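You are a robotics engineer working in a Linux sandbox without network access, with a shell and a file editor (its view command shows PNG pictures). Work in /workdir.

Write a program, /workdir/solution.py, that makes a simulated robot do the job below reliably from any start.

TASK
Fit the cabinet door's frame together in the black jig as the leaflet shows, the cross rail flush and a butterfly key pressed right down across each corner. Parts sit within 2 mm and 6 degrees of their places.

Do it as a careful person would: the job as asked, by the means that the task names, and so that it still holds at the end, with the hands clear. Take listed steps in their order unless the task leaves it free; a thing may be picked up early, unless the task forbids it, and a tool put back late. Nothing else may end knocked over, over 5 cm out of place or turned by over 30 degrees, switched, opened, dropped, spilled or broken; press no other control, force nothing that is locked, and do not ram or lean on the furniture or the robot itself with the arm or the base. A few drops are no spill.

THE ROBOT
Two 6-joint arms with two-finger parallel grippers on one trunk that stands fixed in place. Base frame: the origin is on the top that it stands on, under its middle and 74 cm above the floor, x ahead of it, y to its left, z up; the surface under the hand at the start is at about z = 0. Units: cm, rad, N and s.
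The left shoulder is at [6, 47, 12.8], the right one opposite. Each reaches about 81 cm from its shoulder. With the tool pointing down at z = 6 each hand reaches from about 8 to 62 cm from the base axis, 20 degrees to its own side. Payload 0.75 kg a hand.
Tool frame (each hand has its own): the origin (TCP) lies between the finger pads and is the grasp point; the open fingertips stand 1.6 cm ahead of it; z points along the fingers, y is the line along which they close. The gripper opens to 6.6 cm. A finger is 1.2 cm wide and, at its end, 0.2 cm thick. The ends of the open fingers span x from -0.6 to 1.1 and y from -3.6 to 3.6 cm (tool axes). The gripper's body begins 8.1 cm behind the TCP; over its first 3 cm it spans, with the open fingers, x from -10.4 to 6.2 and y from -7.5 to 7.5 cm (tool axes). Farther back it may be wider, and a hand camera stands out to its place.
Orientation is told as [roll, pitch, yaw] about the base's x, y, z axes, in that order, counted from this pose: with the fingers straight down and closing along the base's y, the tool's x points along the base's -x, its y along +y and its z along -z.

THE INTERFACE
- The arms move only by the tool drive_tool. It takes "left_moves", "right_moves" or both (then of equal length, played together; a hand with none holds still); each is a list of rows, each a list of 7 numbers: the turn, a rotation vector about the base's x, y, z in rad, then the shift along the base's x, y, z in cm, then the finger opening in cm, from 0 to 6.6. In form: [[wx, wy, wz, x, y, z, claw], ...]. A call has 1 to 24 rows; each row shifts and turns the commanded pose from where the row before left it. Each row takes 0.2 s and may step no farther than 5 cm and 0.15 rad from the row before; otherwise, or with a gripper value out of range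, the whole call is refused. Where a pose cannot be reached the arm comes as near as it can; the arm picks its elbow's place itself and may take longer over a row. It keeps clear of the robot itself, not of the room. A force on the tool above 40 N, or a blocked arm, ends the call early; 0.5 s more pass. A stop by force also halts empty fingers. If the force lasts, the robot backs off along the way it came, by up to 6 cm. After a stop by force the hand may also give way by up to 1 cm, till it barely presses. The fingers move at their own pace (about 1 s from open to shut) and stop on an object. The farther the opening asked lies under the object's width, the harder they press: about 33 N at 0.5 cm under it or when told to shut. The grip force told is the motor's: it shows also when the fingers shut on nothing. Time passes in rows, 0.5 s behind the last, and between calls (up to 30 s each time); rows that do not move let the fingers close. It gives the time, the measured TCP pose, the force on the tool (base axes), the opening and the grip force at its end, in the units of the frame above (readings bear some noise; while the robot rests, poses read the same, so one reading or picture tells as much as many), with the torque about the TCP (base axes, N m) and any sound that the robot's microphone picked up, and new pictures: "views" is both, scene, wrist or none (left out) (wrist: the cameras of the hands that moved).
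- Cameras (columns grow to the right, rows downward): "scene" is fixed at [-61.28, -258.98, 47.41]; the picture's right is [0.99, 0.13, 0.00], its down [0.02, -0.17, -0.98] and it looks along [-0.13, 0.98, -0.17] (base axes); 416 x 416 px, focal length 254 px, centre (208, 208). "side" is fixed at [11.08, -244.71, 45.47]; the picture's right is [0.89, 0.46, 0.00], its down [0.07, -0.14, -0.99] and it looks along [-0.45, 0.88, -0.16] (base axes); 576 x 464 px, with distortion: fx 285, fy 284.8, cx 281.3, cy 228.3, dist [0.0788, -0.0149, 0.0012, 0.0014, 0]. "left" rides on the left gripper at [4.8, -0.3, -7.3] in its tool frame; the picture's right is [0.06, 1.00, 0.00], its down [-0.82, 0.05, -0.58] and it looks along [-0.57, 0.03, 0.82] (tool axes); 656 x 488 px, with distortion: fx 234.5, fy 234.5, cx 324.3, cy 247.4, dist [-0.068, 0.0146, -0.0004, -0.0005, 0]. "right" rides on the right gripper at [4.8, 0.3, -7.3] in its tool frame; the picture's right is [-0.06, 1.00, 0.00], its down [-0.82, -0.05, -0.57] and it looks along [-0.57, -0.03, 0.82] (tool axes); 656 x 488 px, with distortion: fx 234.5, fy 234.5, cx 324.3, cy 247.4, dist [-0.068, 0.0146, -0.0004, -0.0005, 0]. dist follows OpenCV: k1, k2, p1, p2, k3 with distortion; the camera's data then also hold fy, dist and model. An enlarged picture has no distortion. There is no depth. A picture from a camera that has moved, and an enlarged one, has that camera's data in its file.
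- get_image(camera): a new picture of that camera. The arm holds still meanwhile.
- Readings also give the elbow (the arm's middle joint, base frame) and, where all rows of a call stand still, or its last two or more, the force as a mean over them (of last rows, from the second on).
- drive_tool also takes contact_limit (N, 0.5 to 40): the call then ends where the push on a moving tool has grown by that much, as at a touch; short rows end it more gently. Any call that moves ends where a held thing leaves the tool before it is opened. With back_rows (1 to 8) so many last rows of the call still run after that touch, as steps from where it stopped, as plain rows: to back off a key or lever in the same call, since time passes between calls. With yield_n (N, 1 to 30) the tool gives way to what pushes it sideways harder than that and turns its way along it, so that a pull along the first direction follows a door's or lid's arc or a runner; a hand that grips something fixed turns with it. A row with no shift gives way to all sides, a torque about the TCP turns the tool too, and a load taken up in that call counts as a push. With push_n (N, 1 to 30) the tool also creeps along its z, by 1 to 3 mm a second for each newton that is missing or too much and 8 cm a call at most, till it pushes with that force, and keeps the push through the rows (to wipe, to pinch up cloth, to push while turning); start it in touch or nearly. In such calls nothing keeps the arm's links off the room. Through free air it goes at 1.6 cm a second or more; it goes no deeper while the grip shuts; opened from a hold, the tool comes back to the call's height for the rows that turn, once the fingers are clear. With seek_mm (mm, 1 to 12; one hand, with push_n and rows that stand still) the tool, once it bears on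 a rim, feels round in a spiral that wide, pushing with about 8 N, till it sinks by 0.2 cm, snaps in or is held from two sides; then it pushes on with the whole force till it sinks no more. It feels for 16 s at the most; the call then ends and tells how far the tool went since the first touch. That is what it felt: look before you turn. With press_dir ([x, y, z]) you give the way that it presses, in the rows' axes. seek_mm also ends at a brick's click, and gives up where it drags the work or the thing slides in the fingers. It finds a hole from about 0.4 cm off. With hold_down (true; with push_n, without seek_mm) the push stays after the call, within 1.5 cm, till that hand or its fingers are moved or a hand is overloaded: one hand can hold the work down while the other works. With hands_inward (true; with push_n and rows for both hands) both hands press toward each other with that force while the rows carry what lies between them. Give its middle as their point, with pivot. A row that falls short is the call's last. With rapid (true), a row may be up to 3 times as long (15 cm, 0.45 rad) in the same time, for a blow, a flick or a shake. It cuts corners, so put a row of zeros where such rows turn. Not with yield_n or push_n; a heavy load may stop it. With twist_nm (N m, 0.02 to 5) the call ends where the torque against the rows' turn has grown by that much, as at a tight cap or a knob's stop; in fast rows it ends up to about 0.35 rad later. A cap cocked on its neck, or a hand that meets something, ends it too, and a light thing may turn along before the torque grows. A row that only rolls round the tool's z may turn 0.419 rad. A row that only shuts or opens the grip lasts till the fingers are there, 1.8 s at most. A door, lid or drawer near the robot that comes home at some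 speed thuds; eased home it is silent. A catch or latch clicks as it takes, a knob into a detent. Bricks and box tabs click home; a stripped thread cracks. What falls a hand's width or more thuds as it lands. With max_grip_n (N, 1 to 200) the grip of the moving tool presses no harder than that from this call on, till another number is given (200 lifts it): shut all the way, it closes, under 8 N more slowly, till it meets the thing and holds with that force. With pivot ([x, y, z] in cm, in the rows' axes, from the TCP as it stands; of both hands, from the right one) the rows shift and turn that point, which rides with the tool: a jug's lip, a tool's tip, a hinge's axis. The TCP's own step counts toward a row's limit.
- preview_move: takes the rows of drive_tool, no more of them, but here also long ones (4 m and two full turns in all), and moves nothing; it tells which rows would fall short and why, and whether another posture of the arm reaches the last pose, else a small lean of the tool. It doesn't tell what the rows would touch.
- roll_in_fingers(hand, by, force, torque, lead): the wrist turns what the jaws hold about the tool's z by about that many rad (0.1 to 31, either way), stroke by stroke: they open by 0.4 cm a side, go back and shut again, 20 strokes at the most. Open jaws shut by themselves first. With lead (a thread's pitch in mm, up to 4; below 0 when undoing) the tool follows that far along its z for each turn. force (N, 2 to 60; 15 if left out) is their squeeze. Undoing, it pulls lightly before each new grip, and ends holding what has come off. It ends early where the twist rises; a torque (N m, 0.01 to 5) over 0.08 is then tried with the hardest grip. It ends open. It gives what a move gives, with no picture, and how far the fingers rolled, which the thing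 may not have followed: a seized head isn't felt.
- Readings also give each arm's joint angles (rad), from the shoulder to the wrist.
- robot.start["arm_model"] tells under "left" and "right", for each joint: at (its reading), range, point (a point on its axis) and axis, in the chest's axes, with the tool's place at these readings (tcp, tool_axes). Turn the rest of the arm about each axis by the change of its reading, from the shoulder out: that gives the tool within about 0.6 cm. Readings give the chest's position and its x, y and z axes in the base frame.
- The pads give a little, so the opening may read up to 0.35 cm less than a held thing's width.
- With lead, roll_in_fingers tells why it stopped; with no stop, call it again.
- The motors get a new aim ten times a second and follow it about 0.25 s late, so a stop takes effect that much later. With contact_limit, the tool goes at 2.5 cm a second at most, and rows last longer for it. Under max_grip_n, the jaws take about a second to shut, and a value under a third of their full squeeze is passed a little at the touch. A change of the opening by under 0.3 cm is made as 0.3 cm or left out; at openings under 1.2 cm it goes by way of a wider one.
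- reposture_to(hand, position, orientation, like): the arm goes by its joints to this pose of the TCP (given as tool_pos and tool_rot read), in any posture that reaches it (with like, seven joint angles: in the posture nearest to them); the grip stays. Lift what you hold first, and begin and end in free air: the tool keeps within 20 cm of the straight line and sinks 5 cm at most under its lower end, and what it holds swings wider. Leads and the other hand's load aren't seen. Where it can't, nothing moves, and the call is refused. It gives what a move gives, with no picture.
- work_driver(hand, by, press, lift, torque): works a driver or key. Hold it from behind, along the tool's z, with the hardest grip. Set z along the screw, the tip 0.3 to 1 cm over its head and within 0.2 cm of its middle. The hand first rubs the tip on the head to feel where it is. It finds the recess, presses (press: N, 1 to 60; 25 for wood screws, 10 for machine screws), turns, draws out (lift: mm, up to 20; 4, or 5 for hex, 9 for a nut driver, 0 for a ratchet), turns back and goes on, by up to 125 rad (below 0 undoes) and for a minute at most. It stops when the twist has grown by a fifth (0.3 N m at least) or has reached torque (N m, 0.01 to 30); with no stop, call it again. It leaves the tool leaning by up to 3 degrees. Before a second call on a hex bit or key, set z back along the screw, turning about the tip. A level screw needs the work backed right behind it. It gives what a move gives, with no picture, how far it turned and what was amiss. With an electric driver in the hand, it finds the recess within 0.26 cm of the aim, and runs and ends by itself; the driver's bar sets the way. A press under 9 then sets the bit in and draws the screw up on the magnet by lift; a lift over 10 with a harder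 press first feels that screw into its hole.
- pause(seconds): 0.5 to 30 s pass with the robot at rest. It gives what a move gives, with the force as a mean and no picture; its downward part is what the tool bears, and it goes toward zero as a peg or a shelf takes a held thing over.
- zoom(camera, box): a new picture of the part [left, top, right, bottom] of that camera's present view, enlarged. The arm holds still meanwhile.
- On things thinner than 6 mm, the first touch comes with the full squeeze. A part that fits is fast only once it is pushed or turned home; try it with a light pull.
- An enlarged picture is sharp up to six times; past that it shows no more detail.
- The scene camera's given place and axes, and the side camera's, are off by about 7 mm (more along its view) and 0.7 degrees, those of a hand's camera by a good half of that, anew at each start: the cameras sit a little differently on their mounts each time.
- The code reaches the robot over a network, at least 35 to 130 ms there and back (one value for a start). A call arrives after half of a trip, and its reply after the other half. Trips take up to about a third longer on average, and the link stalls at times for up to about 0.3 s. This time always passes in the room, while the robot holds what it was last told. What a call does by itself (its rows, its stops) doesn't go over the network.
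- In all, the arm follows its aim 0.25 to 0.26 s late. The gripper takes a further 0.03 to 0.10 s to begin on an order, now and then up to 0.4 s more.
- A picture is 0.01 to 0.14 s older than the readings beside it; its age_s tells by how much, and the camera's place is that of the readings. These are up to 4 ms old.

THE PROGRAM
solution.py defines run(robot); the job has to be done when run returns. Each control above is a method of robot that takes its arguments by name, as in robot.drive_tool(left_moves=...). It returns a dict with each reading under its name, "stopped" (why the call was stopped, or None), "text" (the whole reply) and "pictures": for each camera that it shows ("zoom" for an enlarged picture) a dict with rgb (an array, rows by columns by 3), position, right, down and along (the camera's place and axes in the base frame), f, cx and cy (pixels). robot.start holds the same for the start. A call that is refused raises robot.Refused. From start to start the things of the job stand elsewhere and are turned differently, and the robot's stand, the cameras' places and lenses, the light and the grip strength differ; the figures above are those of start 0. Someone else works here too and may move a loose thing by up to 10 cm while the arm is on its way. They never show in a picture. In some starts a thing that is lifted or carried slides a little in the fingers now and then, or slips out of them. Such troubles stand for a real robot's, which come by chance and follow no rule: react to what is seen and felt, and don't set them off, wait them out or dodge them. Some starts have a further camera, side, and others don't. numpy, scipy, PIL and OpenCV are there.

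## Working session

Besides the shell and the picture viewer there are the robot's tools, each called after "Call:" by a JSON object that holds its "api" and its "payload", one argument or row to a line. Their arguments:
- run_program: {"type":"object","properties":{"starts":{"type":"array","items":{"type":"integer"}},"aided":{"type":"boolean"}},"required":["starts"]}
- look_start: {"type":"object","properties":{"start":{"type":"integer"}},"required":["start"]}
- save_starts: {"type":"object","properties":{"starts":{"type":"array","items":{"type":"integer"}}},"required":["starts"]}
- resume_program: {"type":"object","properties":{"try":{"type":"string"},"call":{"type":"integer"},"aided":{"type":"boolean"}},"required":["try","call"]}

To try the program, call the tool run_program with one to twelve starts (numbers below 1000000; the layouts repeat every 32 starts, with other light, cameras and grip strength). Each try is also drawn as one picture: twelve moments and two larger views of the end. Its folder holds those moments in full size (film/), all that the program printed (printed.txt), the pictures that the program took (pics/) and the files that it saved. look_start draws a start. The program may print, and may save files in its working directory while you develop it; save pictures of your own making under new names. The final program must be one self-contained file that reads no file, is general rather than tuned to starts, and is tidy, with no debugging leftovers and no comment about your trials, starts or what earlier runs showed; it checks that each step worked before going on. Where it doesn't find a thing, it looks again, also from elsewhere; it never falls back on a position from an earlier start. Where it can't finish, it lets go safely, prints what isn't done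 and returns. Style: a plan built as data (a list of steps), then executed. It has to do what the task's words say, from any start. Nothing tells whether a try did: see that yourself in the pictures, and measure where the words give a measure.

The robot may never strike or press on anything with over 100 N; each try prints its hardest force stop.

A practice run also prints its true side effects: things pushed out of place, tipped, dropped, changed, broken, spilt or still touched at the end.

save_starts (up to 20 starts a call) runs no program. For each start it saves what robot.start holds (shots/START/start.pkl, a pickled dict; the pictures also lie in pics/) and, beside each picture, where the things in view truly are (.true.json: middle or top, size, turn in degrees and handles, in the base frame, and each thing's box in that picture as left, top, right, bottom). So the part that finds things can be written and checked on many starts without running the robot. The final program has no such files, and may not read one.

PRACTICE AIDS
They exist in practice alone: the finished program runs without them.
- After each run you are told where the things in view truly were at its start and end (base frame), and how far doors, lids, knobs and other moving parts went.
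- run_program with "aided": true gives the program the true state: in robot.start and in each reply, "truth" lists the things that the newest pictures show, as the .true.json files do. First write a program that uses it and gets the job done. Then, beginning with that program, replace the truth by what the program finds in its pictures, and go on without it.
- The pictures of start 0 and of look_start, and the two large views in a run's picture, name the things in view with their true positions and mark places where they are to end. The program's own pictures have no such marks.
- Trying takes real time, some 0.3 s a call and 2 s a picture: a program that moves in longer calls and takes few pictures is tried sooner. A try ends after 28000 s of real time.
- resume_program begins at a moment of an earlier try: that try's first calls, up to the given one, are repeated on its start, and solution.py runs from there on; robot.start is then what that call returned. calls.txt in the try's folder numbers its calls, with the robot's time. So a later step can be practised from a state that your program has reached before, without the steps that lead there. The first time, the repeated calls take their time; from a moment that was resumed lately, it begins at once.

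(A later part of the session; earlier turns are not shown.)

```bash
cd /workdir && cat src/a_geometry.py src/b_vision.py
```

```text
"""Fit a cabinet door's frame together in its jig.

The jig's frame serves as the world: its origin is the middle of the jig's floor, x runs along the
door's short sides and y along its long rails. Lengths are in cm, angles in rad.

Both arms are first calibrated on the jig through their hand cameras. The parts are found in a top
view made of those cameras' pictures, and measured by fitting their edges.
"""
import contextlib
import itertools
from dataclasses import dataclass

import cv2
import numpy as np
from numpy.linalg import inv, norm
from scipy.optimize import least_squares
from scipy.spatial import ConvexHull
from scipy.spatial.transform import Rotation

UP = np.array([0.0, 0.0, 1.0])


class Trouble(Exception):
    """A step went wrong."""


class NoWay(Trouble):
    """An arm has not moved, for want of a way."""


# ---------------------------------------------------------------------------------------- poses

def pose(position=(0, 0, 0), turn=(0, 0, 0)):
    """4 x 4 pose from a position and a rotation vector, or a stack of poses from stacks."""
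    position, turn = np.broadcast_arrays(np.array(position, float), np.array(turn, float))
    result = np.zeros(position.shape[:-1] + (4, 4))
    turns = Rotation.from_rotvec(turn.reshape(-1, 3).copy()).as_matrix()
    result[..., :3, :3] = turns.reshape(position.shape + (3,))
    result[..., :3, 3] = position
    result[..., 3, 3] = 1
    return result


def level(x, y, z, yaw):
    return pose((x, y, z), UP * yaw)


def raised(frame, height):
    return pose(np.multiply.outer(height, UP)) @ frame


def rotvec(matrix):
    turns = Rotation.from_matrix(matrix[..., :3, :3].reshape(-1, 3, 3)).as_rotvec()
    return turns.reshape(matrix.shape[:-2] + (3,))


def twist(vector):
    return pose(vector[..., :3], vector[..., 3:])


def untwist(frame):
    return np.concatenate([frame[..., :3, 3], rotvec(frame)], -1)


def step_between(start, end):
    """Shift and turn from start to end, both along the axes in which the poses are given."""
    turn = rotvec(end[..., :3, :3] @ start[..., :3, :3].swapaxes(-1, -2))
    return np.concatenate([end[..., :3, 3] - start[..., :3, 3], turn], -1)


def apply(frame, points):
    return np.asarray(points) @ frame[..., :3, :3].swapaxes(-1, -2) + frame[..., None, :3, 3]


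def unit(vectors):
    return vectors / np.maximum(norm(vectors, axis=-1, keepdims=True), 1e-9)


def dot(a, b):
    return (a * b).sum(-1)


def wrap(angle):
    return (angle + np.pi) % (2 * np.pi) - np.pi


def yaw_of(frame):
    return np.arctan2(-frame[..., 0, 1], frame[..., 1, 1])


def tilt_of(frame):
    return np.arccos(np.clip(frame[..., 2, 2], -1, 1))


DOWN = pose(turn=(0, np.pi, 0))


# --------------------------------------------------------------------------------------- shapes

def block(corners):
    """A convex body as its bounding planes."""
    return np.unique(ConvexHull(corners).equations.round(6), axis=0)


def box(*values):
    """All combinations of the values given for each axis."""
    return list(itertools.product(*values))


def lattice(*ranges):
    """Points that fill a box."""
    return box(*(np.linspace(low, high, int((high - low) / 3) + 2) for low, high in ranges))


def octagon(radius):
    angles = np.arange(8) * np.pi / 4
    return radius * np.c_[np.cos(angles), np.sin(angles)]


def upright(outline, bottom, top):
    return block([(*corner, z) for corner in outline for z in (bottom, top)])


def rectangle(xs, ys):
    return np.array([(xs[0], ys[0]), (xs[1], ys[0]), (xs[1], ys[1]), (xs[0], ys[1])])


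def mirrored(outline):
    """Complete the half of an outline that has x > 0."""
    outline = np.array(outline, float)
    return np.vstack([outline, outline[::-1] * (-1, 1)])


def ring(outline, z):
    """The corners of an outline, anticlockwise at height z, and the normals of its sides."""
    corners = np.c_[outline, np.full(len(outline), z)]
    if np.cross(corners, np.roll(corners, -1, 0))[:, 2].sum() < 0:
        corners = corners[::-1]
    ends = np.roll(corners, -1, 0)
    return corners, ends, np.cross(unit(ends - corners), UP)


class Shape:
    """Upright prisms (foot outline, top outline, height), kept as points along their edges, each
    with the normals of its two faces, and as convex blocks that hide and obstruct things."""

    def __init__(self, prisms, bevel, spacing, pale, blocks=None):
        edges = []
        for foot, top, height in prisms:
            edges += [(a, b, n, UP) for a, b, n in zip(*ring(top, height))]
            corners, ends, normals = ring(foot, 0) if len(foot) else ((), (), np.zeros((0, 3)))
            for a, b, n, before in zip(corners, ends, normals, np.roll(normals, 1, 0)):
                edges.append((a, b, n, -UP))
                if np.cross(before, n)[2] > 0.6:
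                    edges.append((a, a + height * UP, n, before))
        samples = []
        for a, b, first, second in edges:
            count = int(norm(b - a) / spacing)
            for share in np.arange(1, count) / count:
                samples.append((a + share * (b - a), unit(b - a), first, second))
        self.points, self.along, self.first, self.second = np.array(samples).swapaxes(0, 1)
        self.on_top = self.second[:, 2] > 0.5
        self.tops = [np.array(top, float) for _, top, _ in prisms]
        self.height = max(height for _, _, height in prisms)
        self.bevel, self.pale = bevel, pale
        self.blocks = blocks or [upright(top, 0, height) for _, top, height in prisms]

    def edges_from(self, eye):
        """Where the rounded edges appear from eye, the way across them, which of them stand out,
        and which have the top, being better lit, paler than what lies beyond."""
        sight = unit(eye - self.points)
        first, second = dot(self.first, sight), dot(self.second, sight)
        across = unit(np.cross(self.along, sight))
        middle = self.first + self.second
        outward = across * np.sign(dot(across, middle))[:, None]
        bulge = np.where(((first > 0) & (second > 0))[:, None], unit(middle), outward)
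        core = self.points - self.bevel * middle / (1 + dot(self.first, self.second))[:, None]
        off_top = np.where(dot(across, self.first) < 0, -1, 1)[:, None]
        return (core + self.bevel * bulge, across * off_top, np.maximum(first, second) > 0.25,
                self.on_top & (self.pale | (first > 0.1)))


THICKNESS, WIDTH, POCKET_FLOOR = 1.8, 4.0, 0.6
KEY_INSET = 2.2  # of a key's middle from the door's edges
DOOR_X, DOOR_Y = 19.0, 26.0
TABLE_Z = -1.5


def mitred_shape(length, socket):
    """A rail or side along x with its outer edge at -y and half a key pocket in each mitre."""
    half = WIDTH / 2
    tip, heel = (length / 2, -half), (length / 2 - WIDTH, half)
    along, inward = unit(np.array([-1.0, 1.0])), unit(np.array([-1.0, -1.0]))
    pocket = [tip + (KEY_INSET * np.sqrt(2) + a) * along + b * inward
              for a, b in ((-0.49, 0), (-0.905, 1.535), (0.905, 1.535), (0.49, 0))]
    dovetail = [(0.855, half), (1.355, half - 2.01)] if socket else []
    top = mirrored([tip, *pocket, heel, *dovetail])
    return Shape([(mirrored([tip, heel]), top, THICKNESS)], 0.05, 0.2, True)


def cross_shape():
    top = mirrored([(5.45, -1.29), (5.45, -0.78), (7.45, -1.29),
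                    (7.45, 1.29), (5.45, 0.78), (5.45, 1.29)])
    return Shape([((), top, THICKNESS)], 0.04, 0.12, False)


def key_shape():
    outline = [(1.5, -0.84), (1.5, 0.84), (0, 0.425), (-1.5, 0.84), (-1.5, -0.84), (0, -0.425)]
    return Shape([(outline, outline, 2.0)], 0.03, 0.12, False)


def jig_shape():
    """Four corner stops and four square stops on a board."""
    corner = np.array([(9.55, 13.05), (5.31, 13.05), (5.31, 14.83),
                       (11.33, 14.83), (11.33, 8.81), (9.55, 8.81)])
    square = rectangle((3.08, 5.48), (6.58, 8.98))
    solids = [box((5.31, 11.33), (13.05, 14.83), (0, 1.0)),
              box((9.55, 11.33), (8.81, 14.83), (0, 1.0)),
              box((3.08, 5.48), (6.58, 8.98), (0, 0.8))]
    prisms, blocks = [], [block(box((-11.35, 11.35), (-14.85, 14.85), (TABLE_Z, 0)))]
    for signs in itertools.product((1, -1), repeat=2):
        prisms += [(corner * signs, corner * signs, 1.0), (square * signs, square * signs, 0.8)]
        blocks += [block(np.multiply(solid, (*signs, 1))) for solid in solids]
    return Shape(prisms, 0.12, 0.3, True, blocks)


JIG = jig_shape()
OVER_JIG = upright(rectangle((-11.35, 11.35), (-14.85, 14.85)), TABLE_Z, 5)
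TABLE = upright(rectangle((-200, 200), (-200, 200)), -20, TABLE_Z)


def placed_blocks(blocks, frame):
    return [planes @ inv(frame) for planes in blocks]


def flattened(blocks, factor):
    """The same blocks, for gaps in which the room above them counts so many times over."""
    return [planes * np.where(planes[:, 2:3] > 0.9, factor, 1) for planes in blocks]


def gaps_to(blocks, points):
    """For each block, a lower bound on each point's distance from it; below 0 inside."""
    gaps = [(points @ planes[:, :3].T + planes[:, 3]).max(-1) for planes in blocks]
    return np.reshape(gaps, (len(blocks), *points.shape[:-1]))


def gap_to(blocks, points):
    return gaps_to(blocks, points).min(0, initial=np.inf)


def hidden_by(blocks, points, eye):
    """Which points have a block between them and the eye."""
    hidden = np.zeros(len(points), bool)
    for planes in blocks:
        here = points @ planes[:, :3].T + planes[:, 3]
        there = planes[:, :3] @ eye + planes[:, 3]
        crossing = here / np.where(here == there, 1e-9, here - there)
        enters = np.where(here > 0, np.where(there > 0, 2, crossing), 0).max(1)
        leaves = np.where((here <= 0) & (there > 0), crossing, 1).min(1)
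        hidden |= (enters < leaves) & (leaves * norm(eye - points, axis=1) > 0.15)
    return hidden


def finger_corners(opening, side, margin=0.0):
    """One finger, in the tool's frame."""
    inner = opening / 2 - margin
    tip = box((-0.2 - margin, 0.9 + margin), (inner, opening / 2 + 0.2 + margin), [1.6 + margin])
    root = box((-1.4 - margin, 3.65 + margin), (inner, opening / 2 + 2.0 + margin), [-7.3])
    return np.array(tip + root) * (1, side, 1)


TIP = np.array([0.35, 0, 1.6])
PALM = [*lattice((-2.5, 4), (-7.5, 7.5), (-11, -7.5)), *lattice((-10.4, 6.2), (-2.2, 2.2), (-13, -7.2)),
        *lattice((-4, 4), (-4, 4), (-24, -16))]


def hand_points(opening):
    """Points all over the hand, in the tool's frame."""
    fingers = np.array([finger_corners(opening, side) for side in (1, -1)])
    tips, roots = fingers[:, :4].reshape(-1, 3), fingers[:, 4:].reshape(-1, 3)
    shares = (0, 0.07, 0.15, 0.25, 0.4, 0.6, 0.8)
    return np.vstack([PALM] + [tips + share * (roots - tips) for share in shares])
# --------------------------------------------------------------------------------------- vision

def camera_pose(picture):
    axes = np.column_stack([picture["right"], picture["down"], picture["along"]])
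    return pose(picture["position"], rotvec(axes))


class View:
    """A picture from a hand's camera, placed in the world by that arm's calibration."""

    def __init__(self, arm, picture):
        self.arm, self.width = arm, arm.width
        self.joints = arm.joints_for(camera_pose(picture) @ inv(arm.mount), arm.joints)
        self.image = cv2.GaussianBlur(picture["rgb"].astype(np.float32), (0, 0), 0.7)
        self.focal = picture["f"]
        self.centre = np.array([picture["cx"], picture["cy"]]) - 0.5
        self.distortion = picture.get("dist", np.zeros(5))
        self.refresh()

    def refresh(self):
        self.tool, self.camera = self.arm.tool(self.joints), self.arm.camera(self.joints)
        self.eye = self.camera[:3, 3]

    def project(self, points):
        local = (points - self.eye) @ self.camera[:3, :3]
        ray = local[..., :2] / np.maximum(local[..., 2:], 0.1)
        r2, xy = dot(ray, ray)[..., None], ray[..., :1] * ray[..., 1:]
        k1, k2, p1, p2, k3 = self.distortion
        bent = (ray * (1 + r2 * (k1 + r2 * (k2 + r2 * k3)))
                + 2 * xy * (p1, p2) + (r2 + 2 * ray ** 2) * (p2, p1))
        return self.focal * bent + self.centre

    def colours(self, points):
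        """The colours at a table (rows x columns x 3) of points."""
        pixels = self.project(points).astype(np.float32)
        return cv2.remap(self.image, pixels, None, cv2.INTER_LINEAR, borderMode=cv2.BORDER_REPLICATE)

    def shows(self, points, screens=(), margin=0.25):
        """Which points are in the picture, clear of the fingers and of the blocks in screens."""
        pixels = self.project(points)
        shown = ((pixels > 4) & (pixels < np.subtract(self.image.shape[1::-1], 5))).all(1)
        fingers = [block(apply(self.tool, finger_corners(self.width, side, margin)))
                   for side in (1, -1)]
        shown[shown] = ~hidden_by([*fingers, *screens], points[shown], self.eye)
        return shown

    def match(self, shape, frame, screens, margin, radius):
        """Look across each visible edge point of a shape for the step in colour that it makes.

        Gives the points and the ways across (in the shape's frame), how far off the steps are,
        how strong they are, and the size of a pixel there."""
        points, across, facing, paler = shape.edges_from(apply(inv(frame), self.eye)[0])
        chosen = facing & (shape.on_top | (radius < 0.35))
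        chosen[chosen] = self.shows(apply(frame, points[chosen]), screens, margin)
        points, across, along = points[chosen], across[chosen], shape.along[chosen]
        if not len(points):
            return points, across, *np.zeros((3, 0))
        pixel = (apply(frame, points) - self.eye) @ self.camera[:3, 2] / self.focal
        reach = np.maximum(radius, 1.5 * pixel)[:, None]
        shares = np.linspace(-1, 1, 25)
        offsets, half = reach * shares, np.maximum(pixel[:, None], reach / 12)

        def profile(distances):
            line = points[:, None] + across[:, None] * distances[..., None]
            return sum(self.colours(apply(frame, line + (side * along)[:, None]))
                       for side in (-0.06, 0, 0.06)) / 3

        inner, outer = profile(offsets - half), profile(offsets + half)
        step = (inner - outer) / (20 + (inner + outer).mean((1, 2), keepdims=True) / 2)
        light = step.mean(2, keepdims=True)
        strength = norm(light + 2.5 * (step - light), axis=2)
        strength[paler[chosen]] *= light[paler[chosen], :, 0] > 0
        before, here, after = strength[:, :-2], strength[:, 1:-1], strength[:, 2:]
        peaks = here * (here >= before) * (here > after)
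        merit = np.minimum(peaks, 0.2 + 0.2 * peaks) * np.exp(-shares[1:-1] ** 2)
        best = np.arange(len(points)), merit.argmax(1)
        between = (before - after)[best] / np.minimum(2 * (before - 2 * here + after)[best], -1e-6)
        found = offsets[:, 1:-1][best] + np.clip(between, -0.5, 0.5) * reach[:, 0] / 12
        return points, across, found, peaks[best], pixel


@dataclass
class Fit:
    frame: np.ndarray        # the shape's pose
    information: np.ndarray  # inverse covariance of a twist in the shape's frame
    score: float             # the share of its visible edge points that the pictures bear out
    count: int               # how many edge points are visible


def fit(shape, start, views, spread, radii, screens=(), margin=0.25):
    """Move a shape from start, where it lies to within spread (a twist), onto the pictured edges,
    looking for them within each of the radii in turn, but not within margin of the fingers."""
    prior, frame = np.diag(1 / np.square(spread)), start
    for radius in radii:
        points, across, found, strength, pixel = (
            np.concatenate(column) for column in
            zip(*(view.match(shape, frame, screens, margin, radius) for view in views)))
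        jacobian = np.c_[across, np.cross(points, across)]
        noise = np.hypot(0.5 * pixel, max(0.02, 0.2 * radius))
        so_far, change = untwist(inv(start) @ frame), np.zeros(6)
        for loose in (4, 3, 2, 1.5, 1.5):
            misfit = (found - jacobian @ change) / noise
            weights = (strength > 0.03) / (1 + (misfit / loose) ** 2) ** 2 / (4 * noise ** 2)
            information = jacobian.T @ (weights[:, None] * jacobian)
            change = np.linalg.solve(information + prior,
                                     jacobian.T @ (weights * found) - prior @ so_far)
        frame = frame @ twist(change)
    agrees = (strength > 0.05) & (abs(found - jacobian @ change) < 1.3 * noise)
    return Fit(frame, information, agrees.sum() / max(len(agrees), 1), len(agrees))


class Grid:
    """Square cells on a level plane; a map over them has y down its rows and x along them."""

    def __init__(self, low, high, z, cell):
        xs, ys = (np.arange(a, b, cell) for a, b in zip(low[:2], high[:2]))
        self.points = np.dstack([*np.meshgrid(xs, ys), np.full((len(ys), len(xs)), z)])
        self.cell = cell

    def paint(self, view, screens=()):
        """What a view shows of the plane, and where it shows it."""
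        shown = view.shows(self.points.reshape(-1, 3), screens).reshape(self.points.shape[:2])
        return view.colours(self.points), shown

    def stencil(self, outlines, yaw, radius, scale=1.0):
        """The outlines turned by yaw, filled in on a square of cells."""
        size = int(radius / self.cell)
        stencil = np.zeros((2 * size + 1, 2 * size + 1), np.uint8)
        turn = level(0, 0, 0, yaw)[:2, :2] * scale / self.cell
        corners = [np.round((outline @ turn.T + size) * 16).astype(np.int32) for outline in outlines]
        return cv2.fillPoly(stencil, corners, 1, shift=4).astype(np.float32)


def spot_jig(view, around):
    """Where the jig's pattern of pale stops on a dark board best fits a view, and how well."""
    grid = Grid(around - 45, around + 45, around[2], 0.4)
    colours, shown = grid.paint(view)
    light = np.log(colours.mean(2) + 10)
    light = np.where(shown, np.clip(light - np.median(light[shown]), -0.4, 0.4), 0)
    light = cv2.GaussianBlur(light.astype(np.float32), (0, 0), 1.2)
    best = (-np.inf, None)
    for yaw, scale in itertools.product(np.arange(-15, 15) * np.pi / 30, (0.9, 1.0, 1.1)):
        stops = grid.stencil(JIG.tops, yaw, 21, scale)
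        board = grid.stencil([rectangle((-11.3, 11.3), (-14.8, 14.8))], yaw, 21, scale) * (1 - stops)
        near = cv2.dilate(stops, np.ones((9, 9))) * board
        kernel = 2 * stops / stops.sum() - board / board.sum() - near / near.sum()
        scores = cv2.filter2D(light, -1, kernel, borderType=cv2.BORDER_CONSTANT)
        if scores.max() > best[0]:
            spot = grid.points[np.unravel_index(scores.argmax(), scores.shape)]
            spot = view.eye + (spot - view.eye) / scale
            best = (scores.max(), level(*(spot - JIG.height * UP), yaw))
    return best
```

```bash
cd /workdir && cat src/b_finding.py
```

```text
# ------------------------------------------------------------------------------- finding things

@dataclass(eq=False)
class Kind:
    name: str
    shape: Shape
    count: int
    approach: tuple            # the stations on its way in, as (y, z) from its place
    turns: tuple = (0,)        # the turns about the vertical that leave it the same
    grips: tuple = ((0, WIDTH),)  # the hand's yaw against it and its width then; one for fitting
    grip_spots: tuple = (0,)   # where along it the fingers may hold it
    grip_height: float = 0.45  # of the fingertips over its underside
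    slack: tuple = (0.4, 0.1, 0.4, 0.012, 0.08, 0.012)  # how it may shift and turn in the fingers
    tight_way: float = np.pi / 2  # the direction in which its fit is the closest
    home: tuple = (0.18, 0.3)  # how far over its place it may be let go, at first and at last
    proud: float = 0           # how far it may stand out of its place for a press to take it home
    falls: tuple = tuple(box([0], (0, 0.1, -0.1, 0.22, -0.22), [0]))  # its turns after a fall


RAIL = Kind("long rail", mitred_shape(DOOR_Y, True), 2, ((0, 1.35),),
            grip_spots=(-1.3, 1.3, -3, 3, -5, 5))
# A side comes in from outside, just over the stops, so that its mitres push the rails into line.
SIDE = Kind("short side", mitred_shape(DOOR_X, False), 2, ((-0.35, 2.15), (-0.35, 1.5), (0, 1.35)),
            grip_spots=(0, -1.5, 1.5, -3, 3))
CROSS = Kind("cross rail", cross_shape(), 1, ((0, 2.15),), turns=(0, np.pi), grips=((0, 2.58),),
             grip_spots=(0, -1.5, 1.5, -3, 3), tight_way=0, home=(0.18, 0.7), proud=1.1)
KEY = Kind("butterfly key", key_shape(), 4, ((0, 1.55),), turns=(0, np.pi), grips=((np.pi / 2, 3.0), (0, 1.35)),
           grip_height=1.1, slack=(0.1, 0.4, 0.4, 0.15, 0.012, 0.03),
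           tight_way=0, home=(0.7, 0.8), proud=0.65,
           falls=tuple(box((0, 0.5, -0.5), (0, 0.4, -0.4), (0, 0.4, -0.4))))
KINDS = (RAIL, SIDE, CROSS, KEY)


@dataclass(eq=False)
class Part:
    kind: Kind
    frame: np.ndarray

    @property
    def blocks(self):
        return placed_blocks(self.kind.shape.blocks, self.frame)

    @property
    def points(self):
        return apply(self.frame, self.kind.shape.points)


def distinct(parts):
    """The parts without those that overlap an earlier one."""
    kept = []
    for part in parts:
        taken = [planes for other in kept for planes in other.blocks]
        if (gap_to(taken, part.points) < 0.2).mean() < 0.4:
            kept.append(part)
    return kept


class TopView:
    """The table from above, merged from the views that look the most steeply down on each spot."""

    def __init__(self, views, low, high):
        self.grid, self.views = Grid(low, high, TABLE_Z + THICKNESS, 0.2), views
        total, weights = 0, 1e-9
        for view in views:
            colours, shown = self.grid.paint(view)
            weight = (shown * unit(view.eye - self.grid.points)[..., 2] ** 12)[..., None]
            total, weights = total + colours * weight, weights + weight
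        shown = weights[..., 0] > 1e-4
        bare = shown & (gap_to([OVER_JIG], self.grid.points) > 1)
        colours = total / weights
        colours[~shown] = usual = np.median(colours[bare], axis=0)
        table = cv2.medianBlur(np.where(bare[..., None], colours, usual).astype(np.uint8), 101)
        red, green, blue = np.log((colours + 10) / (table + 10.0)).astype(np.float32).transpose(2, 0, 1)
        self.light = (red + green + blue) / 3
        self.red = 2 * red - green - blue
        self.white = np.log(colours.min(2) + 10).astype(np.float32)

    def spots(self, likeness, outlines, yaws, least):
        """Scores and poses, best first, at which outlines enclose a patch of high likeness."""
        radius = norm(np.vstack(outlines), axis=1).max() + 1.5
        best, turns = np.zeros((2, *likeness.shape))
        for yaw in yaws:
            inside = self.grid.stencil(outlines, yaw, radius)
            around = cv2.dilate(inside, np.ones((9, 9))) - inside
            scores = cv2.filter2D(likeness, -1, inside / inside.sum() - around / around.sum(),
                                  borderType=cv2.BORDER_CONSTANT)
            turns, best = np.where(scores > best, yaw, turns), np.maximum(scores, best)
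        while best.max() > least:
            cell = np.unravel_index(best.argmax(), best.shape)
            yield best[cell], level(*self.grid.points[cell][:2], TABLE_Z, turns[cell])
            best[norm(self.grid.points - self.grid.points[cell], axis=2) < 2.5] = 0

    def spots_of(self, kind, least, scale=1.0, doubtful=False):
        """Where the wood and the outline of a kind show. doubtful cells count neither way."""
        if kind.shape.pale:
            likeness = np.where(doubtful, np.float32(0.4), np.clip(self.light / 0.3, 0, 1))
        else:
            likeness = np.clip(self.red / 0.3, 0, 1) * (self.light < 0.05) * (self.red < 0.6)
        yaws = np.arange(0, 2 * np.pi / len(kind.turns), 0.08 if kind.shape.pale else 0.12)
        return self.spots(likeness, [scale * top for top in kind.shape.tops], yaws, least)

    def flat_parts(self, barred):
        """The parts that lie flat on the table outside the barred blocks, the surest first."""
        candidates = []
        for kind in KINDS:
            spots = (spot for spot in self.spots_of(kind, 0.4) if gap_to(barred, spot[1][:3, 3] + UP) > 0)
            for score, frame in itertools.islice(spots, 8):
                points = Part(kind, frame).points[::5]
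                view = max(self.views, key=lambda view: (
                    view.shows(points) * unit(view.eye - points)[:, 2] ** 2).sum())
                seen = fit(kind.shape, frame, [view], (1, 1, 0.1, 0.01, 0.01, 0.1), (0.8, 0.5, 0.3, 0.2))
                if seen.score > 0.65 and score * seen.score > 0.44:
                    candidates.append((score * seen.score, Part(kind, seen.frame)))
        return [part for _, part in sorted(candidates, key=lambda candidate: -candidate[0])]

    def fallen_parts(self, kind, views, known):
        """The parts of a kind that lie in any way, on the table or on the known things, as views
        from different sides show them; the surest first."""
        eye, shape, candidates = self.views[0].eye, kind.shape, []
        screens = [*JIG.blocks, *(planes for part in known for planes in part.blocks)]
        solid = [TABLE, *JIG.blocks, *placed_blocks(screens, pose(UP * (POCKET_FLOOR - THICKNESS)))]
        doubtful = hidden_by(screens, self.grid.points.reshape(-1, 3), eye).reshape(self.light.shape)
        for _, spot in itertools.islice(self.spots_of(kind, 0.2, 1.06, doubtful), 8):
            sight = spot[:3, 3] + THICKNESS * UP - eye
            for top, fall in itertools.product((0.3, 1.5, 2.7, 3.8), kind.falls):
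                start = (level(*(eye + sight * (top - eye[2]) / sight[2]), yaw_of(spot))
                         @ pose(turn=fall) @ pose(-shape.height * UP))
                seen = fit(shape, start, views, (1, 1, 1, 0.2, 0.2, 0.2), (1, 0.7, 0.5), screens)
                if seen.score > 0.6:
                    seen = fit(shape, seen.frame, views, (1, 1, 1, 0.2, 0.2, 0.2), (0.3, 0.2, 0.2), screens)
                    part = Part(kind, seen.frame)
                    if (seen.score > 0.7 and seen.count > 0.5 * len(shape.points)
                            and gap_to(solid, part.points).min() > -0.3):
                        candidates.append((seen.score, part))
        return [part for _, part in sorted(candidates, key=lambda candidate: -candidate[0])]

    def tall_things(self):
        """Blocks around the leaflet, found by its white foot behind the jig, and the red sleeve."""
        edge = np.clip((self.white - np.roll(self.white, 6, axis=1)) / 0.15, -1, 1)
        feet = self.spots(edge, [rectangle((0, 1.2), (-21, 21))], np.arange(-0.3, 0.3, 0.02), 0.5)
        feet = (frame for _, frame in feet if 12.6 < frame[0, 3] < 25)
        wedge = block([(x, y, z) for x, z in ((-1, 0), (12.5, 27), (20, 0)) for y in (-22.5, 22.5)])
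        sleeves = self.spots(np.clip(self.red / 0.4 - 1, 0, 1), [octagon(2.2)], [0], 0.4)
        return ([wedge @ inv(frame) for frame in itertools.islice(feet, 1)]
                + [upright(octagon(3.4), 0, 8) @ inv(frame) for _, frame in sleeves])
```

```bash
cd /workdir && cat src/c_arm.py
```

```text
# ------------------------------------------------------------------------------------------ arm

OPEN = 6.6
REACH = 45  # at which the shoulder's sag and friction are given; they grow with it
SAG = np.array([0, -0.018, -0.013, 0, 0, 0])  # a joint's lag under the arm's weight
SAG_GAIN = np.array([0.6, 0.9, 0.4, 0.4, 0.3, 0.4])
FRICTION = np.array([0.004, 0.011, 0.009, 0.002, 0.002, 0.002])  # a joint's lag behind its aim
STIFFNESS = 25000  # of the big joints, in N cm per rad
MOST_TRIM = np.array([0.3, 0.3, 0, 0, 0, 0.03])  # by which the wrist is aimed past its goal
# Spread of the calibration: base shift and turn, joint offsets, camera shift and turn.
CALIBRATION_SPREAD = np.array([5, 5, 2, 0.003, 0.003, 0.3, 0.001, 0.02, 0.02, 0.07, 0.07, 0.07,
                               0.4, 0.4, 0.6, 0.01, 0.01, 0.01])
AMPLE_PLAY, LEAST_PLAY = 0.07, 0.02  # to a joint's limit: where the arm works, and on its way


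def wrist_of(tool):
    return tool[..., :3, 3] - 20 * tool[..., :3, 2]


class Arm:
    """One arm: its kinematics, its calibration against the jig, and its moves."""

    def __init__(self, robot, side):
        self.robot, self.side = robot, side
        start, used = robot.start, [0, 1, 3, 4, 5, 6]
        model, chest = start["arm_model"][side], np.array(start["chest position"])
        self.zero, self.limits = np.array(model["at"])[used], np.array(model["range"])[used]
        self.axes = unit(np.array(model["axis"])[used])
        self.sense = np.sign(self.axes[0, 2])
        self.pivots = np.array(model["point"])[used] + chest
        self.tool_at_zero = pose(model["tcp"] + chest, rotvec(np.transpose(model["tool_axes"])))
        self.joints, self.opening = self.zero, OPEN
        self.read(start)
        self.aim, self.sag = self.joints, SAG.copy()
        self.trim, self.pushed, self.idle_force = np.zeros(6), 0.0, 0.0
        self.mount = inv(self.chain(self.joints)[0]) @ camera_pose(start["pictures"][side])
        self.base, self.calibration, self.sightings = np.eye(4), np.zeros(18), []
        self.mishaps = []  # poses of the tool at which something went wrong

    # Kinematics

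    def chain(self, joints):
        """The tool's pose in the base frame as the robot reads it, and its Jacobian."""
        turns = pose(turn=self.axes * (joints - self.zero)[..., None])
        turns[..., :3, 3] = self.pivots - dot(turns[..., :3, :3], self.pivots[:, None])
        links = np.stack(list(itertools.accumulate(np.moveaxis(turns, -3, 0), np.matmul)), -3)
        axes = dot(links[..., :3, :3], self.axes[:, None])
        pivots = dot(links[..., :3, :3], self.pivots[:, None]) + links[..., :3, 3]
        tool = links[..., -1, :, :] @ self.tool_at_zero
        jacobian = np.concatenate([np.cross(axes, tool[..., None, :3, 3] - pivots), axes], -1)
        return tool, jacobian.swapaxes(-1, -2)

    def joints_for(self, target, joints):
        """Invert the chain, starting from the joints given."""
        for _ in range(25):
            tool, jacobian = self.chain(joints)
            flipped = jacobian.swapaxes(-1, -2)
            change = np.linalg.solve(flipped @ jacobian + 1e-6 * np.eye(6),
                                     flipped @ step_between(tool, target)[..., None])[..., 0]
            joints = joints + change / np.maximum(1, abs(change).max(-1, keepdims=True) / 0.3)
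            if abs(change).max() < 1e-6:
                break
        return joints

    def tool(self, joints=None, calibration=None):
        """The tool's true pose in the world."""
        joints = self.joints if joints is None else joints
        calibration = self.calibration if calibration is None else calibration
        return self.base @ twist(calibration[:6]) @ self.chain(joints + calibration[6:12])[0]

    def camera(self, joints, calibration=None):
        calibration = self.calibration if calibration is None else calibration
        return self.tool(joints, calibration) @ self.mount @ twist(calibration[12:])

    @property
    def origin(self):
        """The base frame in the world."""
        return self.base @ twist(self.calibration[:6])

    @property
    def shoulder(self):
        return apply(self.origin, self.pivots[1])[0]

    def solve(self, goals):
        """Joints for true poses of the tool, and the play that they leave to their limits."""
        targets = inv(self.origin) @ goals
        wrist = wrist_of(targets) - self.pivots[1]
        bearing = np.arctan2(wrist[..., 1], wrist[..., 0])
        seed = np.zeros(bearing.shape + (6,)) + (0, 0.3, 1.5, 0, 1.3, 0)
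        seed[..., 0], seed[..., 5] = self.sense * bearing, self.sense * wrap(bearing - yaw_of(targets))
        joints = self.joints_for(targets, seed)
        reached = norm(step_between(self.chain(joints)[0], targets), axis=-1) < 0.01
        joints = joints - self.calibration[6:12]
        play = np.minimum(joints - self.limits[:, 0], self.limits[:, 1] - joints).min(-1)
        play = np.min([play, (joints[..., 2] - 0.4) / 3, (joints[..., 4] - 0.1) / 2], axis=0)
        return joints, np.where(reached, play, -1)

    def learn(self, view, seen):
        """Recalibrate, given where the jig appears in a view. Like postures count the most."""
        covariance = inv(seen.information + np.diag([0.1] * 3 + [30] * 3))
        self.sightings.append((view.joints, inv(seen.frame) @ view.camera, covariance))
        joints, cameras, covariances = map(np.array, zip(*self.sightings))
        doubt = 0.01 + 0.05 * np.minimum(norm(joints - view.joints, axis=1), 1)
        floor = np.diag([1, 1, 1] + [0.003] * 3) * doubt[:, None, None] ** 2
        weights = inv(np.linalg.cholesky(covariances + floor))

        def misfit(calibration):
            errors = untwist(self.camera(joints, calibration) @ inv(cameras))
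            return np.r_[dot(weights, errors[:, None]).ravel(), calibration / CALIBRATION_SPREAD]

        self.calibration = least_squares(misfit, self.calibration, x_scale=CALIBRATION_SPREAD,
                                         loss="soft_l1", f_scale=3).x
        view.refresh()

    # Readings and pictures

    def read(self, reply):
        turn = Rotation.from_euler("xyz", reply[self.side + "_tool_rot"]).as_rotvec()
        self.joints = self.joints_for(pose(reply[self.side + "_tool_pos"], turn) @ DOWN,
                                      np.array(reply[self.side + "_joint angles"])[[0, 1, 3, 4, 5, 6]])
        self.width = reply[self.side + "_grip_width"]
        self.force = reply[self.side + "_contact_force"][2]

    @property
    def give(self):
        """By how much the tool yields to each newton from below."""
        return np.square(self.chain(self.joints)[1][2]).sum() / STIFFNESS

    @property
    def push(self):
        """How hard the tool bears down. Friction can feign that in the force as read and in the
        way that the tool has failed to make, so both have to tell of it."""
        return min(self.force - self.idle_force + 1, self.pushed / self.give)

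    def look(self):
        view = View(self, self.robot.get_image(camera=self.side)["pictures"][self.side])
        self.joints = view.joints
        return view

    def zoom(self, view, points):
        """An enlarged picture of the part of a view that holds the points."""
        size = np.array(view.image.shape[1::-1])
        pixels = np.clip(view.project(points), 0, size)
        half = np.maximum(np.ptp(pixels, axis=0) / 2 + 10, size / 10)
        middle = np.clip((pixels.min(0) + pixels.max(0)) / 2, half, size - half)
        corners = np.clip([middle - half, middle + half], 0, size).astype(int)
        reply = self.robot.zoom(camera=self.side, box=corners.ravel().tolist())
        return View(self, reply["pictures"]["zoom"])

    # Moves

    def drive(self, aims, **options):
        """Lead the joints' aims through a list."""
        tools = self.chain(np.vstack([self.aim, aims]))[0]
        rows = []
        for step in step_between(tools[:-1], tools[1:]):
            count = int(max(norm(step[:3]) / 4.5, norm(step[3:]) / 0.14)) + 1
            rows += [[*map(float, np.roll(step, 3) / count), float(self.opening)]] * count
        for first in range(0, len(rows), 24):
            moves = {self.side + "_moves": rows[first:first + 24]}
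            reply = self.robot.drive_tool(**moves, **options)
            self.read(reply)
            if reply["stopped"] or "out of reach" in reply["text"]:
                self.aim = self.joints
                raise Trouble(f"the {self.side} arm was stopped ({reply['stopped']})")
        self.aim = aims[-1]

    def take_command(self):
        """Give the arm a pose outright, so that the aim which rows count from is known."""
        goal = raised(self.chain(self.joints)[0], 1)
        angles = Rotation.from_matrix((goal @ DOWN)[:3, :3]).as_euler("xyz")
        self.read(self.robot.reposture_to(hand=self.side, position=goal[:3, 3].tolist(),
                                          orientation=angles.tolist(),
                                          like=np.insert(self.joints, 2, 0).tolist()))
        self.aim = self.joints_for(goal, self.joints)

    def follow(self, path, trend=0):
        """Go through free air along a list of joint values, leading each joint by its sag and its
        friction, ready to go on by trend. Where the joints end up tells more about the sag."""
        trail = np.vstack([self.joints, path])
        lead = np.tanh((np.diff(trail, axis=0) + trend) / 0.002)
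        burden = np.ones(path.shape)
        burden[:, 1] = abs(self.chain(path)[1][:, 2, 1]) / REACH
        aims = path + burden * (self.sag + FRICTION * lead)
        self.drive([*aims, aims[-1]])
        self.trim, self.pushed, self.idle_force = np.zeros(6), 0.0, np.clip(self.force, 0, 5)
        way = np.round(lead[-1]) * ((self.joints - trail[-2]) * lead[-1] > 0.001)
        lag = (self.aim - self.joints) / burden[-1] - self.sag
        self.sag += SAG_GAIN * (lag - np.where(way, way * FRICTION, np.clip(lag, -FRICTION, FRICTION)))

    def creep(self, miss, sink, wiggle=None):
        """A small step: down by sink, and sideways to make up for a miss. That is left to the
        wrist, which hardly sticks. A wiggle goes from there to either side and back. The way
        down that the tool fails to make adds up in pushed: it bears on something."""
        jacobian, height = self.chain(self.joints + self.calibration[6:12])[1], self.tool()[2, 3]

        def by_wrist(step):
            wanted = (*step[:2] @ self.origin[:2, :2], step[5])
            return np.r_[0, 0, 0, np.linalg.solve(jacobian[[0, 1, 5], 3:], wanted)]

        self.trim = np.clip(self.trim + 0.5 * miss, -MOST_TRIM, MOST_TRIM)
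        aim = np.r_[self.aim[:3], (self.joints + self.sag)[3:]] + by_wrist(miss + self.trim)
        aim += np.linalg.solve(jacobian, (0, 0, -sink - jacobian[2] @ (aim - self.aim), 0, 0, 0))
        if wiggle is None:
            self.drive([aim, aim])
        else:
            swings = (0.5, 1, 1, 0.5, 0, -0.5, -1, -1, -0.5, 0, 0)
            self.drive(aim + np.outer(swings, by_wrist(wiggle)))
        self.pushed = max(0, self.pushed + sink + self.tool()[2, 3] - height)

    def miss(self, goal, held):
        """The step that takes a frame which rides on the tool to a goal."""
        return step_between(self.tool() @ held, goal)

    def close_in(self, goal, held):
        """Come down most of the way to a goal below, which sets the sticky joints going."""
        for share in (0.7, 0.5):
            above = -self.miss(goal, held)[2]
            if above > 0.6:
                here, below = self.solve(raised(goal, share * above - np.array([0, 1.5])) @ inv(held))[0]
                self.follow(here[None], below - here)

    def lower(self, goal, held, within, lever):
        """Creep down to a goal, or to a touch just above it, and on until it is met sideways, also
        at a lever's distance."""
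        for _ in range(16):
            miss = self.miss(goal, held)
            down = -miss[2] < (0.12 if self.push < 6 else 0.5)
            if down and np.hypot(norm(miss[:2]), lever * miss[5]) < within:
                break
            if self.push > 16:
                raise Trouble(f"something is under the {self.side} hand")
            self.creep(miss, 0 if down else min(-0.7 * miss[2], 0.4))

    def line(self, start, goal, pull=0.0):
        """Poses from start to goal that swing the wrist about the shoulder, drawn in by pull."""
        turned = np.diff(self.solve(np.array([start, goal]))[0], axis=0)[0] * self.sense
        wrists = wrist_of(np.array([start, goal])) - self.shoulder
        radii, bearings = np.hypot(*wrists.T[:2]), np.arctan2(wrists[:, 1], wrists[:, 0])
        swing, spin = turned[0], turned[0] - turned[5]
        swing += wrap(bearings[1] - bearings[0] - swing)
        spin += wrap(yaw_of(goal) - yaw_of(start) - spin)
        lean = rotvec(level(0, 0, 0, -spin) @ goal @ inv(start))
        length = norm([swing * radii.mean(), np.ptp(radii) + 2 * abs(pull), np.ptp(wrists[:, 2])])
        count = int(max(length / 2.5, (abs(spin) + norm(lean)) / 0.1)) + 2
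        share = np.arange(1, count + 1) / count
        share -= np.sin(2 * np.pi * share) / (4 * np.pi)
        radius = np.interp(share, (0, 1), radii) - pull * np.sin(np.pi * share)
        bearing = bearings[0] + swing * share
        frames = pose(turn=np.outer(share * spin, UP)) @ pose(turn=np.outer(share, lean)) @ start
        wrists = self.shoulder + radius[:, None] * np.c_[np.cos(bearing), np.sin(bearing), 0 * share]
        frames[:, :3, 3] += wrists - wrist_of(frames)
        frames[:, 2, 3] = np.interp(share, (0, 1), (start[2, 3], goal[2, 3]))
        return frames

    def route(self, start, goal, points, obstacles, lowest):
        """Joints along a way that keeps points of the tool's frame off the obstacles, and between
        its ends above the height lowest, or None."""
        ends = np.array([start, goal])
        margins = np.minimum(0.8, gaps_to(obstacles, apply(ends, points)).min((1, 2)) - 0.1)
        bottoms = apply(ends, points)[..., 2].min(1)
        for height, pull in itertools.product((lowest, 4, 10, 20), (0, 6, -6, 12, -12, 20)):
            stations = [start, *raised(ends, np.maximum(height - bottoms, 0)), goal]
            legs = [self.line(a, b, p) for a, b, p in zip(stations, stations[1:], (0, pull, 0))
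                    if p or not np.allclose(a, b)]
            frames = np.vstack(legs or [[goal]])
            if all(gaps_to(obstacles, apply(frames, points)).min((1, 2)) > margins):
                path, play = self.solve(frames)
                if play[len(play) // 4:].min() > 0 and play.min() > -0.5 and play[-1] > LEAST_PLAY:
                    return path
        return None

    def lift(self, height):
        """Go straight up, or down."""
        steps = int(abs(height) / 1.2) + 1
        goals = raised(self.tool(), np.linspace(0, height, steps + 1)[1:])
        self.follow(self.solve(goals)[0])

    def grip(self, opening):
        self.opening = opening
        self.drive([self.aim] * 2)

    def viewpoints(self, target, distance, turn, slant):
        """Poses within reach, turned from straight down, that show target. The first are those
        that lean outwards by slant."""
        away = target - self.shoulder
        lean, way = np.array(box(np.arange(0, 1.1, 0.1), (0, 1, -1, 2, -2, np.pi))).T
        heading = np.arctan2(away[1], away[0]) + way
        leans = pose(target, lean[:, None] * np.c_[np.sin(heading), -np.cos(heading), 0 * lean])
        goals = leans @ pose(turn=turn) @ DOWN @ pose((-2, 0, -distance))
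        goals = goals[np.argsort(abs(lean - slant) + 0.15 * abs(way))]
        return goals[self.solve(goals)[1] > AMPLE_PLAY]
```

```bash
cd /workdir && cat src/d_job.py
```

```text
# ------------------------------------------------------------------------------------- the bench

# The room that the robot keeps its arms out of, in the base frame: around its post and shoulders.
ROBOT_BLOCKS = [block(box((-13, 4), (-8, 8), (0, 100)))] + [
    upright(octagon(radius) + (6, y), 0, height)
    for y in (47, -47) for radius, height in ((13, 3), (11.5, 24))]
LEANS = (0, 0.15, -0.15, 0.3, -0.3, 0.45, -0.45, 0.6, -0.6)
HOVER = 4.2  # of the lowest point of hand or load, while the camera measures


@dataclass(eq=False)
class Slot:
    name: str
    kind: Kind
    frame: np.ndarray
    sits_in: tuple = ()  # the slots whose parts hold it, if the jig doesn't

    @property
    def places(self):
        return [self.frame @ level(0, 0, 0, turn) for turn in self.kind.turns]

    def has(self, part, proud=0.0):
        """Whether a part is in this place, as far as a camera can tell, or that much above it."""
        errors = part.points - apply(np.array(self.places), part.kind.shape.points)
        errors[..., 2] -= np.clip(errors[..., 2], 0, proud)
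        worst = np.maximum(norm(errors[..., :2], axis=2), abs(errors[..., 2])).max(1)
        return part.kind is self.kind and worst.min() < 0.32


@dataclass
class Move:
    cost: float
    part: Part
    arm: Arm = None
    grasp: np.ndarray = None  # the tool's pose in the part's frame
    span: float = 0           # the part's width between the fingers
    goal: np.ndarray = None


def hovering(frame):
    return raised(frame, HOVER - frame[2, 3])


def grasps_of(kind, yaw):
    """Poses of the tool in a part's frame, and what speaks against each."""
    spot, flip, lean = np.array(box(kind.grip_spots, (0, np.pi), LEANS)).T
    tips = pose(np.c_[spot, 0 * spot, kind.grip_height + 0.55 * abs(np.sin(lean))],
                np.outer(yaw + flip, UP))
    grasps = tips @ pose(turn=np.outer(lean, (0, 1, 0))) @ DOWN @ pose(-TIP)
    return grasps, 0.2 * abs(spot)


class Bench:
    """The arms, and what is known of the things on the table."""

    def __init__(self, robot):
        self.arms = [Arm(robot, side) for side in ("left", "right")]
        self.working = list(self.arms)
        self.fixed, self.loose, self.fitted = [], [], {}
        self.handled, self.surveys = None, 0

    def part_blocks(self, but=None):
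        parts = [part for part in (*self.loose, *self.fitted.values()) if part is not but]
        return [planes for part in parts for planes in part.blocks]

    def obstacles(self, arm, but=None):
        return [*placed_blocks(ROBOT_BLOCKS, arm.origin), *self.fixed, *self.part_blocks(but)]

    # Getting about

    def travel(self, arm, goal, load=None):
        """Take a hand to a pose, with the other arm out of the way. load is in the tool's frame."""
        for other in [other for other in self.working if other is not arm]:
            self.park(other)
        self.working = [arm]
        self.go(arm, goal, load)

    def go(self, arm, goal, load=None):
        points = np.vstack([hand_points(arm.opening), *([load.points[::6]] if load else [])])
        path = arm.route(arm.tool(), goal, points, self.obstacles(arm), 4 if load else 9)
        if path is None:
            raise NoWay(f"the {arm.side} arm finds no way")
        arm.follow(path)

    def park(self, arm):
        outwards = level(0, 0, 0, 0.8 * np.sign(arm.pivots[1, 1]))
        self.go(arm, arm.origin @ pose(arm.pivots[1]) @ outwards @ pose((27, 0, 19)) @ DOWN)
        self.working = [other for other in self.working if other is not arm]

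    def look_at(self, arm, target, distance, turn=(0, 0, 0), slant=0):
        goals = arm.viewpoints(np.array(target, float), distance, turn, slant)
        gaps = gap_to(self.obstacles(arm), apply(goals, hand_points(OPEN))).min(1)
        for goal in goals[gaps > 1.5][:5]:
            with contextlib.suppress(NoWay):
                self.travel(arm, goal)
                return arm.look()
        raise NoWay(f"the {arm.side} arm finds no place to look from")

    # Getting to know the table

    def find_jig(self):
        arm = self.arms[0]
        for y in (0, -22, 22):
            target = np.array([32, y, 2.3])
            for _ in range(3):
                score, jig = spot_jig(self.look_at(arm, target, 30), target)
                if score < 0.42:
                    break
                if norm(jig[:2, 3] - target[:2]) < 10:
                    for each in self.arms:
                        each.base = inv(jig)
                    self.fixed = [TABLE, *JIG.blocks]
                    return
                target[:2] = jig[:2, 3]
        raise Trouble("the jig is not to be seen")

    def calibrate(self, arm):
        for distance, turn in ((29, (0, 0, 0)), (22, (-0.25, 0, 0.7)), (24, (0, 0, 1.5)),
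                               (16, (0, 0, 0)), (22, (0.25, 0, -0.7)), (24, (0, 0, -1.5))):
            view = self.look_at(arm, (-1, 0, 1), distance, turn)
            guess = np.eye(4) if arm.sightings else spot_jig(view, JIG.height * UP)[1]
            seen = fit(JIG, guess, [view], (3, 3, 3, 0.1, 0.1, 0.1),
                       (2.5, 1.8, 1.2, 0.8, 0.5, 0.3, 0.2, 0.1))
            if seen.score > 0.5:
                arm.learn(view, seen)
        if len(arm.sightings) < 4:
            raise Trouble(f"the {arm.side} hand's camera does not make out the jig")

    def pair_of_views(self, arm, target, distance, yaw):
        """A steep view and a slanting one. Where they show the jig, it recalibrates the arm."""
        views = []
        for slant in (0, 0.8):
            views.append(self.look_at(arm, target, distance, (0, 0, yaw), slant))
            seen = fit(JIG, np.eye(4), views[-1:], (0.3, 0.3, 0.3, 0.01, 0.01, 0.01),
                       (0.8, 0.5, 0.3, 0.2, 0.1), self.part_blocks())
            if seen.score > 0.6 and seen.count > 100:
                arm.learn(views[-1], seen)
        return views

    def survey(self):
        """Find the loose parts, each time from other angles."""
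        views, yaw = [], (0, 0.6, -0.6)[self.surveys % 3]
        self.surveys += 1
        for arm in self.arms:
            if len(arm.sightings) < 4:
                self.calibrate(arm)
            for x, y in ((49, 8), (29, 8), (10, 12), (10, 28), (29, 33), (49, 33), (49, 60), (29, 60),
                         (10, 66)):
                target = apply(arm.origin, (x, y * np.sign(arm.pivots[1, 1]), 0))[0]
                turn = (0, 0.3, 0) if x < 15 else (0, 0, yaw)
                with contextlib.suppress(NoWay):
                    views.append(self.look_at(arm, target, 31, turn))
        corners = apply(self.arms[0].origin, box((-4, 70), (-78, 60), [0]))
        top = TopView(views, corners.min(0), corners.max(0))
        self.fixed = [TABLE, *JIG.blocks, *top.tall_things()]
        self.loose = []
        self.note(top.flat_parts([OVER_JIG, *self.fixed]))
        if self.handled:
            self.search(self.handled.kind, self.handled.frame[:3, 3], yaw)
        for kind in KINDS:
            if sum(part.kind is kind for part in self.loose) < self.wanted(kind):
                self.search(kind, np.zeros(3), yaw + 0.3)

    def search(self, kind, spot, yaw):
        """Look closely around a spot, for parts that lie tilted or on top of something."""
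        arm = min(self.arms, key=lambda arm: norm(arm.shoulder - spot))
        known = [*self.fitted.values(), *(part for part in self.loose if part.kind is not kind)]
        with contextlib.suppress(NoWay):
            views = self.pair_of_views(arm, (spot[0] - 2, spot[1], 1), 24, yaw)
            self.note(TopView(views[:1], spot - 24, spot + 24).fallen_parts(kind, views, known))

    def note(self, found):
        """Take in newly found parts, which come before those known already."""
        parts = distinct([*self.fitted.values(), *found, *self.loose])
        parts = [part for part in parts if part not in self.fitted.values()]
        self.loose = [part for kind in KINDS
                      for part in [part for part in parts if part.kind is kind][:self.wanted(kind)]]

    def wanted(self, kind):
        return kind.count - sum(slot.kind is kind for slot in self.fitted)

    # Choosing

    def grasp_costs(self, arm, grasps, frame, opening, but=None):
        """What speaks against each grasp of a part that lies at frame; infinite if it can't be."""
        tools = raised(frame @ grasps, np.array([[0], [HOVER - frame[2, 3]]]))
        play, points = arm.solve(tools)[1].min(0), apply(tools, hand_points(opening))
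        gap = gap_to(flattened([*self.fixed, *self.part_blocks(but)], 5), points).min((0, 2))
        intrusion = -gap_to(placed_blocks(ROBOT_BLOCKS, arm.origin), points).min((0, 2))
        costs = (4 * tilt_of(tools[0] @ DOWN) ** 2 + 10 * np.maximum(0.22 - play, 0)
                 + 3 * np.maximum(0.7 - gap, 0) + np.maximum(intrusion, 0))
        for mishap in arm.mishaps:
            costs += 2 * np.exp(-norm(step_between(tools[0], mishap) / (4, 4, 8, 0.3, 0.3, 0.3), axis=1))
        return np.where((play > AMPLE_PLAY) & (gap > 0.2) & (intrusion < 3), costs, np.inf)

    def best_move(self, part, goals, any_grip=False):
        """The cheapest way for one hand to take a part to one of the poses."""
        kind, moves = part.kind, []
        for arm, (yaw, span) in itertools.product(self.arms, kind.grips[:None if any_grip else 1]):
            grasps, drawbacks = grasps_of(kind, yaw)
            taking = drawbacks + self.grasp_costs(arm, grasps, part.frame, span + 1.4, part)
            usable = np.isfinite(taking)
            for goal in goals if usable.any() else ():
                released = raised(goal, kind.home[0] - 0.1)
                costs = taking[usable] + self.grasp_costs(arm, grasps[usable], released, span + 1, part)
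                moves += [Move(cost, part, arm, grasp, span, goal)
                          for cost, grasp in zip(costs, grasps[usable]) if np.isfinite(cost)]
        for move in sorted(moves, key=lambda move: move.cost)[:8]:
            points = np.vstack([hand_points(move.span), Part(kind, inv(move.grasp)).points[::6]])
            ends = [hovering(frame) @ move.grasp for frame in (part.frame, move.goal)]
            if move.arm.route(*ends, points, self.obstacles(move.arm, part), 4) is not None:
                return move
        return Move(np.inf, part)

    def choose(self, slot):
        """The next move towards filling a slot: into it, or else to a spot within better reach.
        A part that lies on something else goes first."""
        parts = [part for part in self.loose if part.kind is slot.kind]
        parts = [part for part in parts if part.frame[2, 3] > TABLE_Z + 0.4] or parts
        if not parts:
            raise Trouble(f"no {slot.kind.name} is to be seen")
        best = min((self.best_move(part, slot.places) for part in parts), key=lambda move: move.cost)
        if best.cost > 3.5:
            for part in parts:
                best = self.relay(part, slot, best)
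        if best.arm is None:
            raise Trouble(f"no hand can take the {slot.kind.name} to its place")
        return best

    def free_spots(self, part, near, also=()):
        """Poses in which a part can lie clear, on the table or at the spots also, in the order of
        their distance from the farthest of the points near."""
        arm = self.arms[0]
        obstacles = flattened(self.obstacles(arm, part), 20)
        table = apply(arm.origin, box(np.arange(15, 51, 5), np.arange(-55, 56, 5), [0]))
        spots = [*((x, y, TABLE_Z) for x, y, _ in table), *also]
        for spot in sorted(spots, key=lambda spot: norm(np.subtract(spot, near), axis=1).max()):
            for yaw in np.arange(4 * (3 - len(part.kind.turns))) * np.pi / 4:
                frame = level(*spot, yaw)
                if gap_to(obstacles, Part(part.kind, raised(frame, 0.1)).points).min() > 1:
                    yield frame

    def relay(self, part, slot, best):
        """Look for a cheaper way that sets the part down once, on the table or the jig's floor."""
        shoulders = [arm.shoulder for arm in self.arms]
        for frame in itertools.islice(self.free_spots(part, shoulders, box([0], (0, 5, -5), [0])), 150):
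            if best.cost < 2.5:
                break
            first = self.best_move(part, [frame], any_grip=True)
            if first.cost + 1 < best.cost:
                there, part.frame = part.frame, frame
                first.cost += 1 + self.best_move(part, slot.places).cost
                part.frame = there
                best = min(best, first, key=lambda move: move.cost)
        return best


KEY_X, KEY_Y = DOOR_X / 2 - KEY_INSET, DOOR_Y / 2 - KEY_INSET
FAR_RAIL = Slot("far rail", RAIL, level(7.5, 0, 0, np.pi / 2))
NEAR_RAIL = Slot("near rail", RAIL, level(-7.5, 0, 0, -np.pi / 2))
LEFT_SIDE = Slot("left side", SIDE, level(0, 11, 0, np.pi))
RIGHT_SIDE = Slot("right side", SIDE, level(0, -11, 0, 0))
SLOTS = [
    FAR_RAIL, NEAR_RAIL, LEFT_SIDE, RIGHT_SIDE,
    Slot("cross rail", CROSS, level(0, 0, 0, 0), (FAR_RAIL, NEAR_RAIL)),
    Slot("far left key", KEY, level(KEY_X, KEY_Y, POCKET_FLOOR, -np.pi / 4), (FAR_RAIL, LEFT_SIDE)),
    Slot("near left key", KEY, level(-KEY_X, KEY_Y, POCKET_FLOOR, np.pi / 4), (NEAR_RAIL, LEFT_SIDE)),
    Slot("far right key", KEY, level(KEY_X, -KEY_Y, POCKET_FLOOR, np.pi / 4), (FAR_RAIL, RIGHT_SIDE)),
    Slot("near right key", KEY, level(-KEY_X, -KEY_Y, POCKET_FLOOR, -np.pi / 4), (NEAR_RAIL, RIGHT_SIDE)),
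]
```

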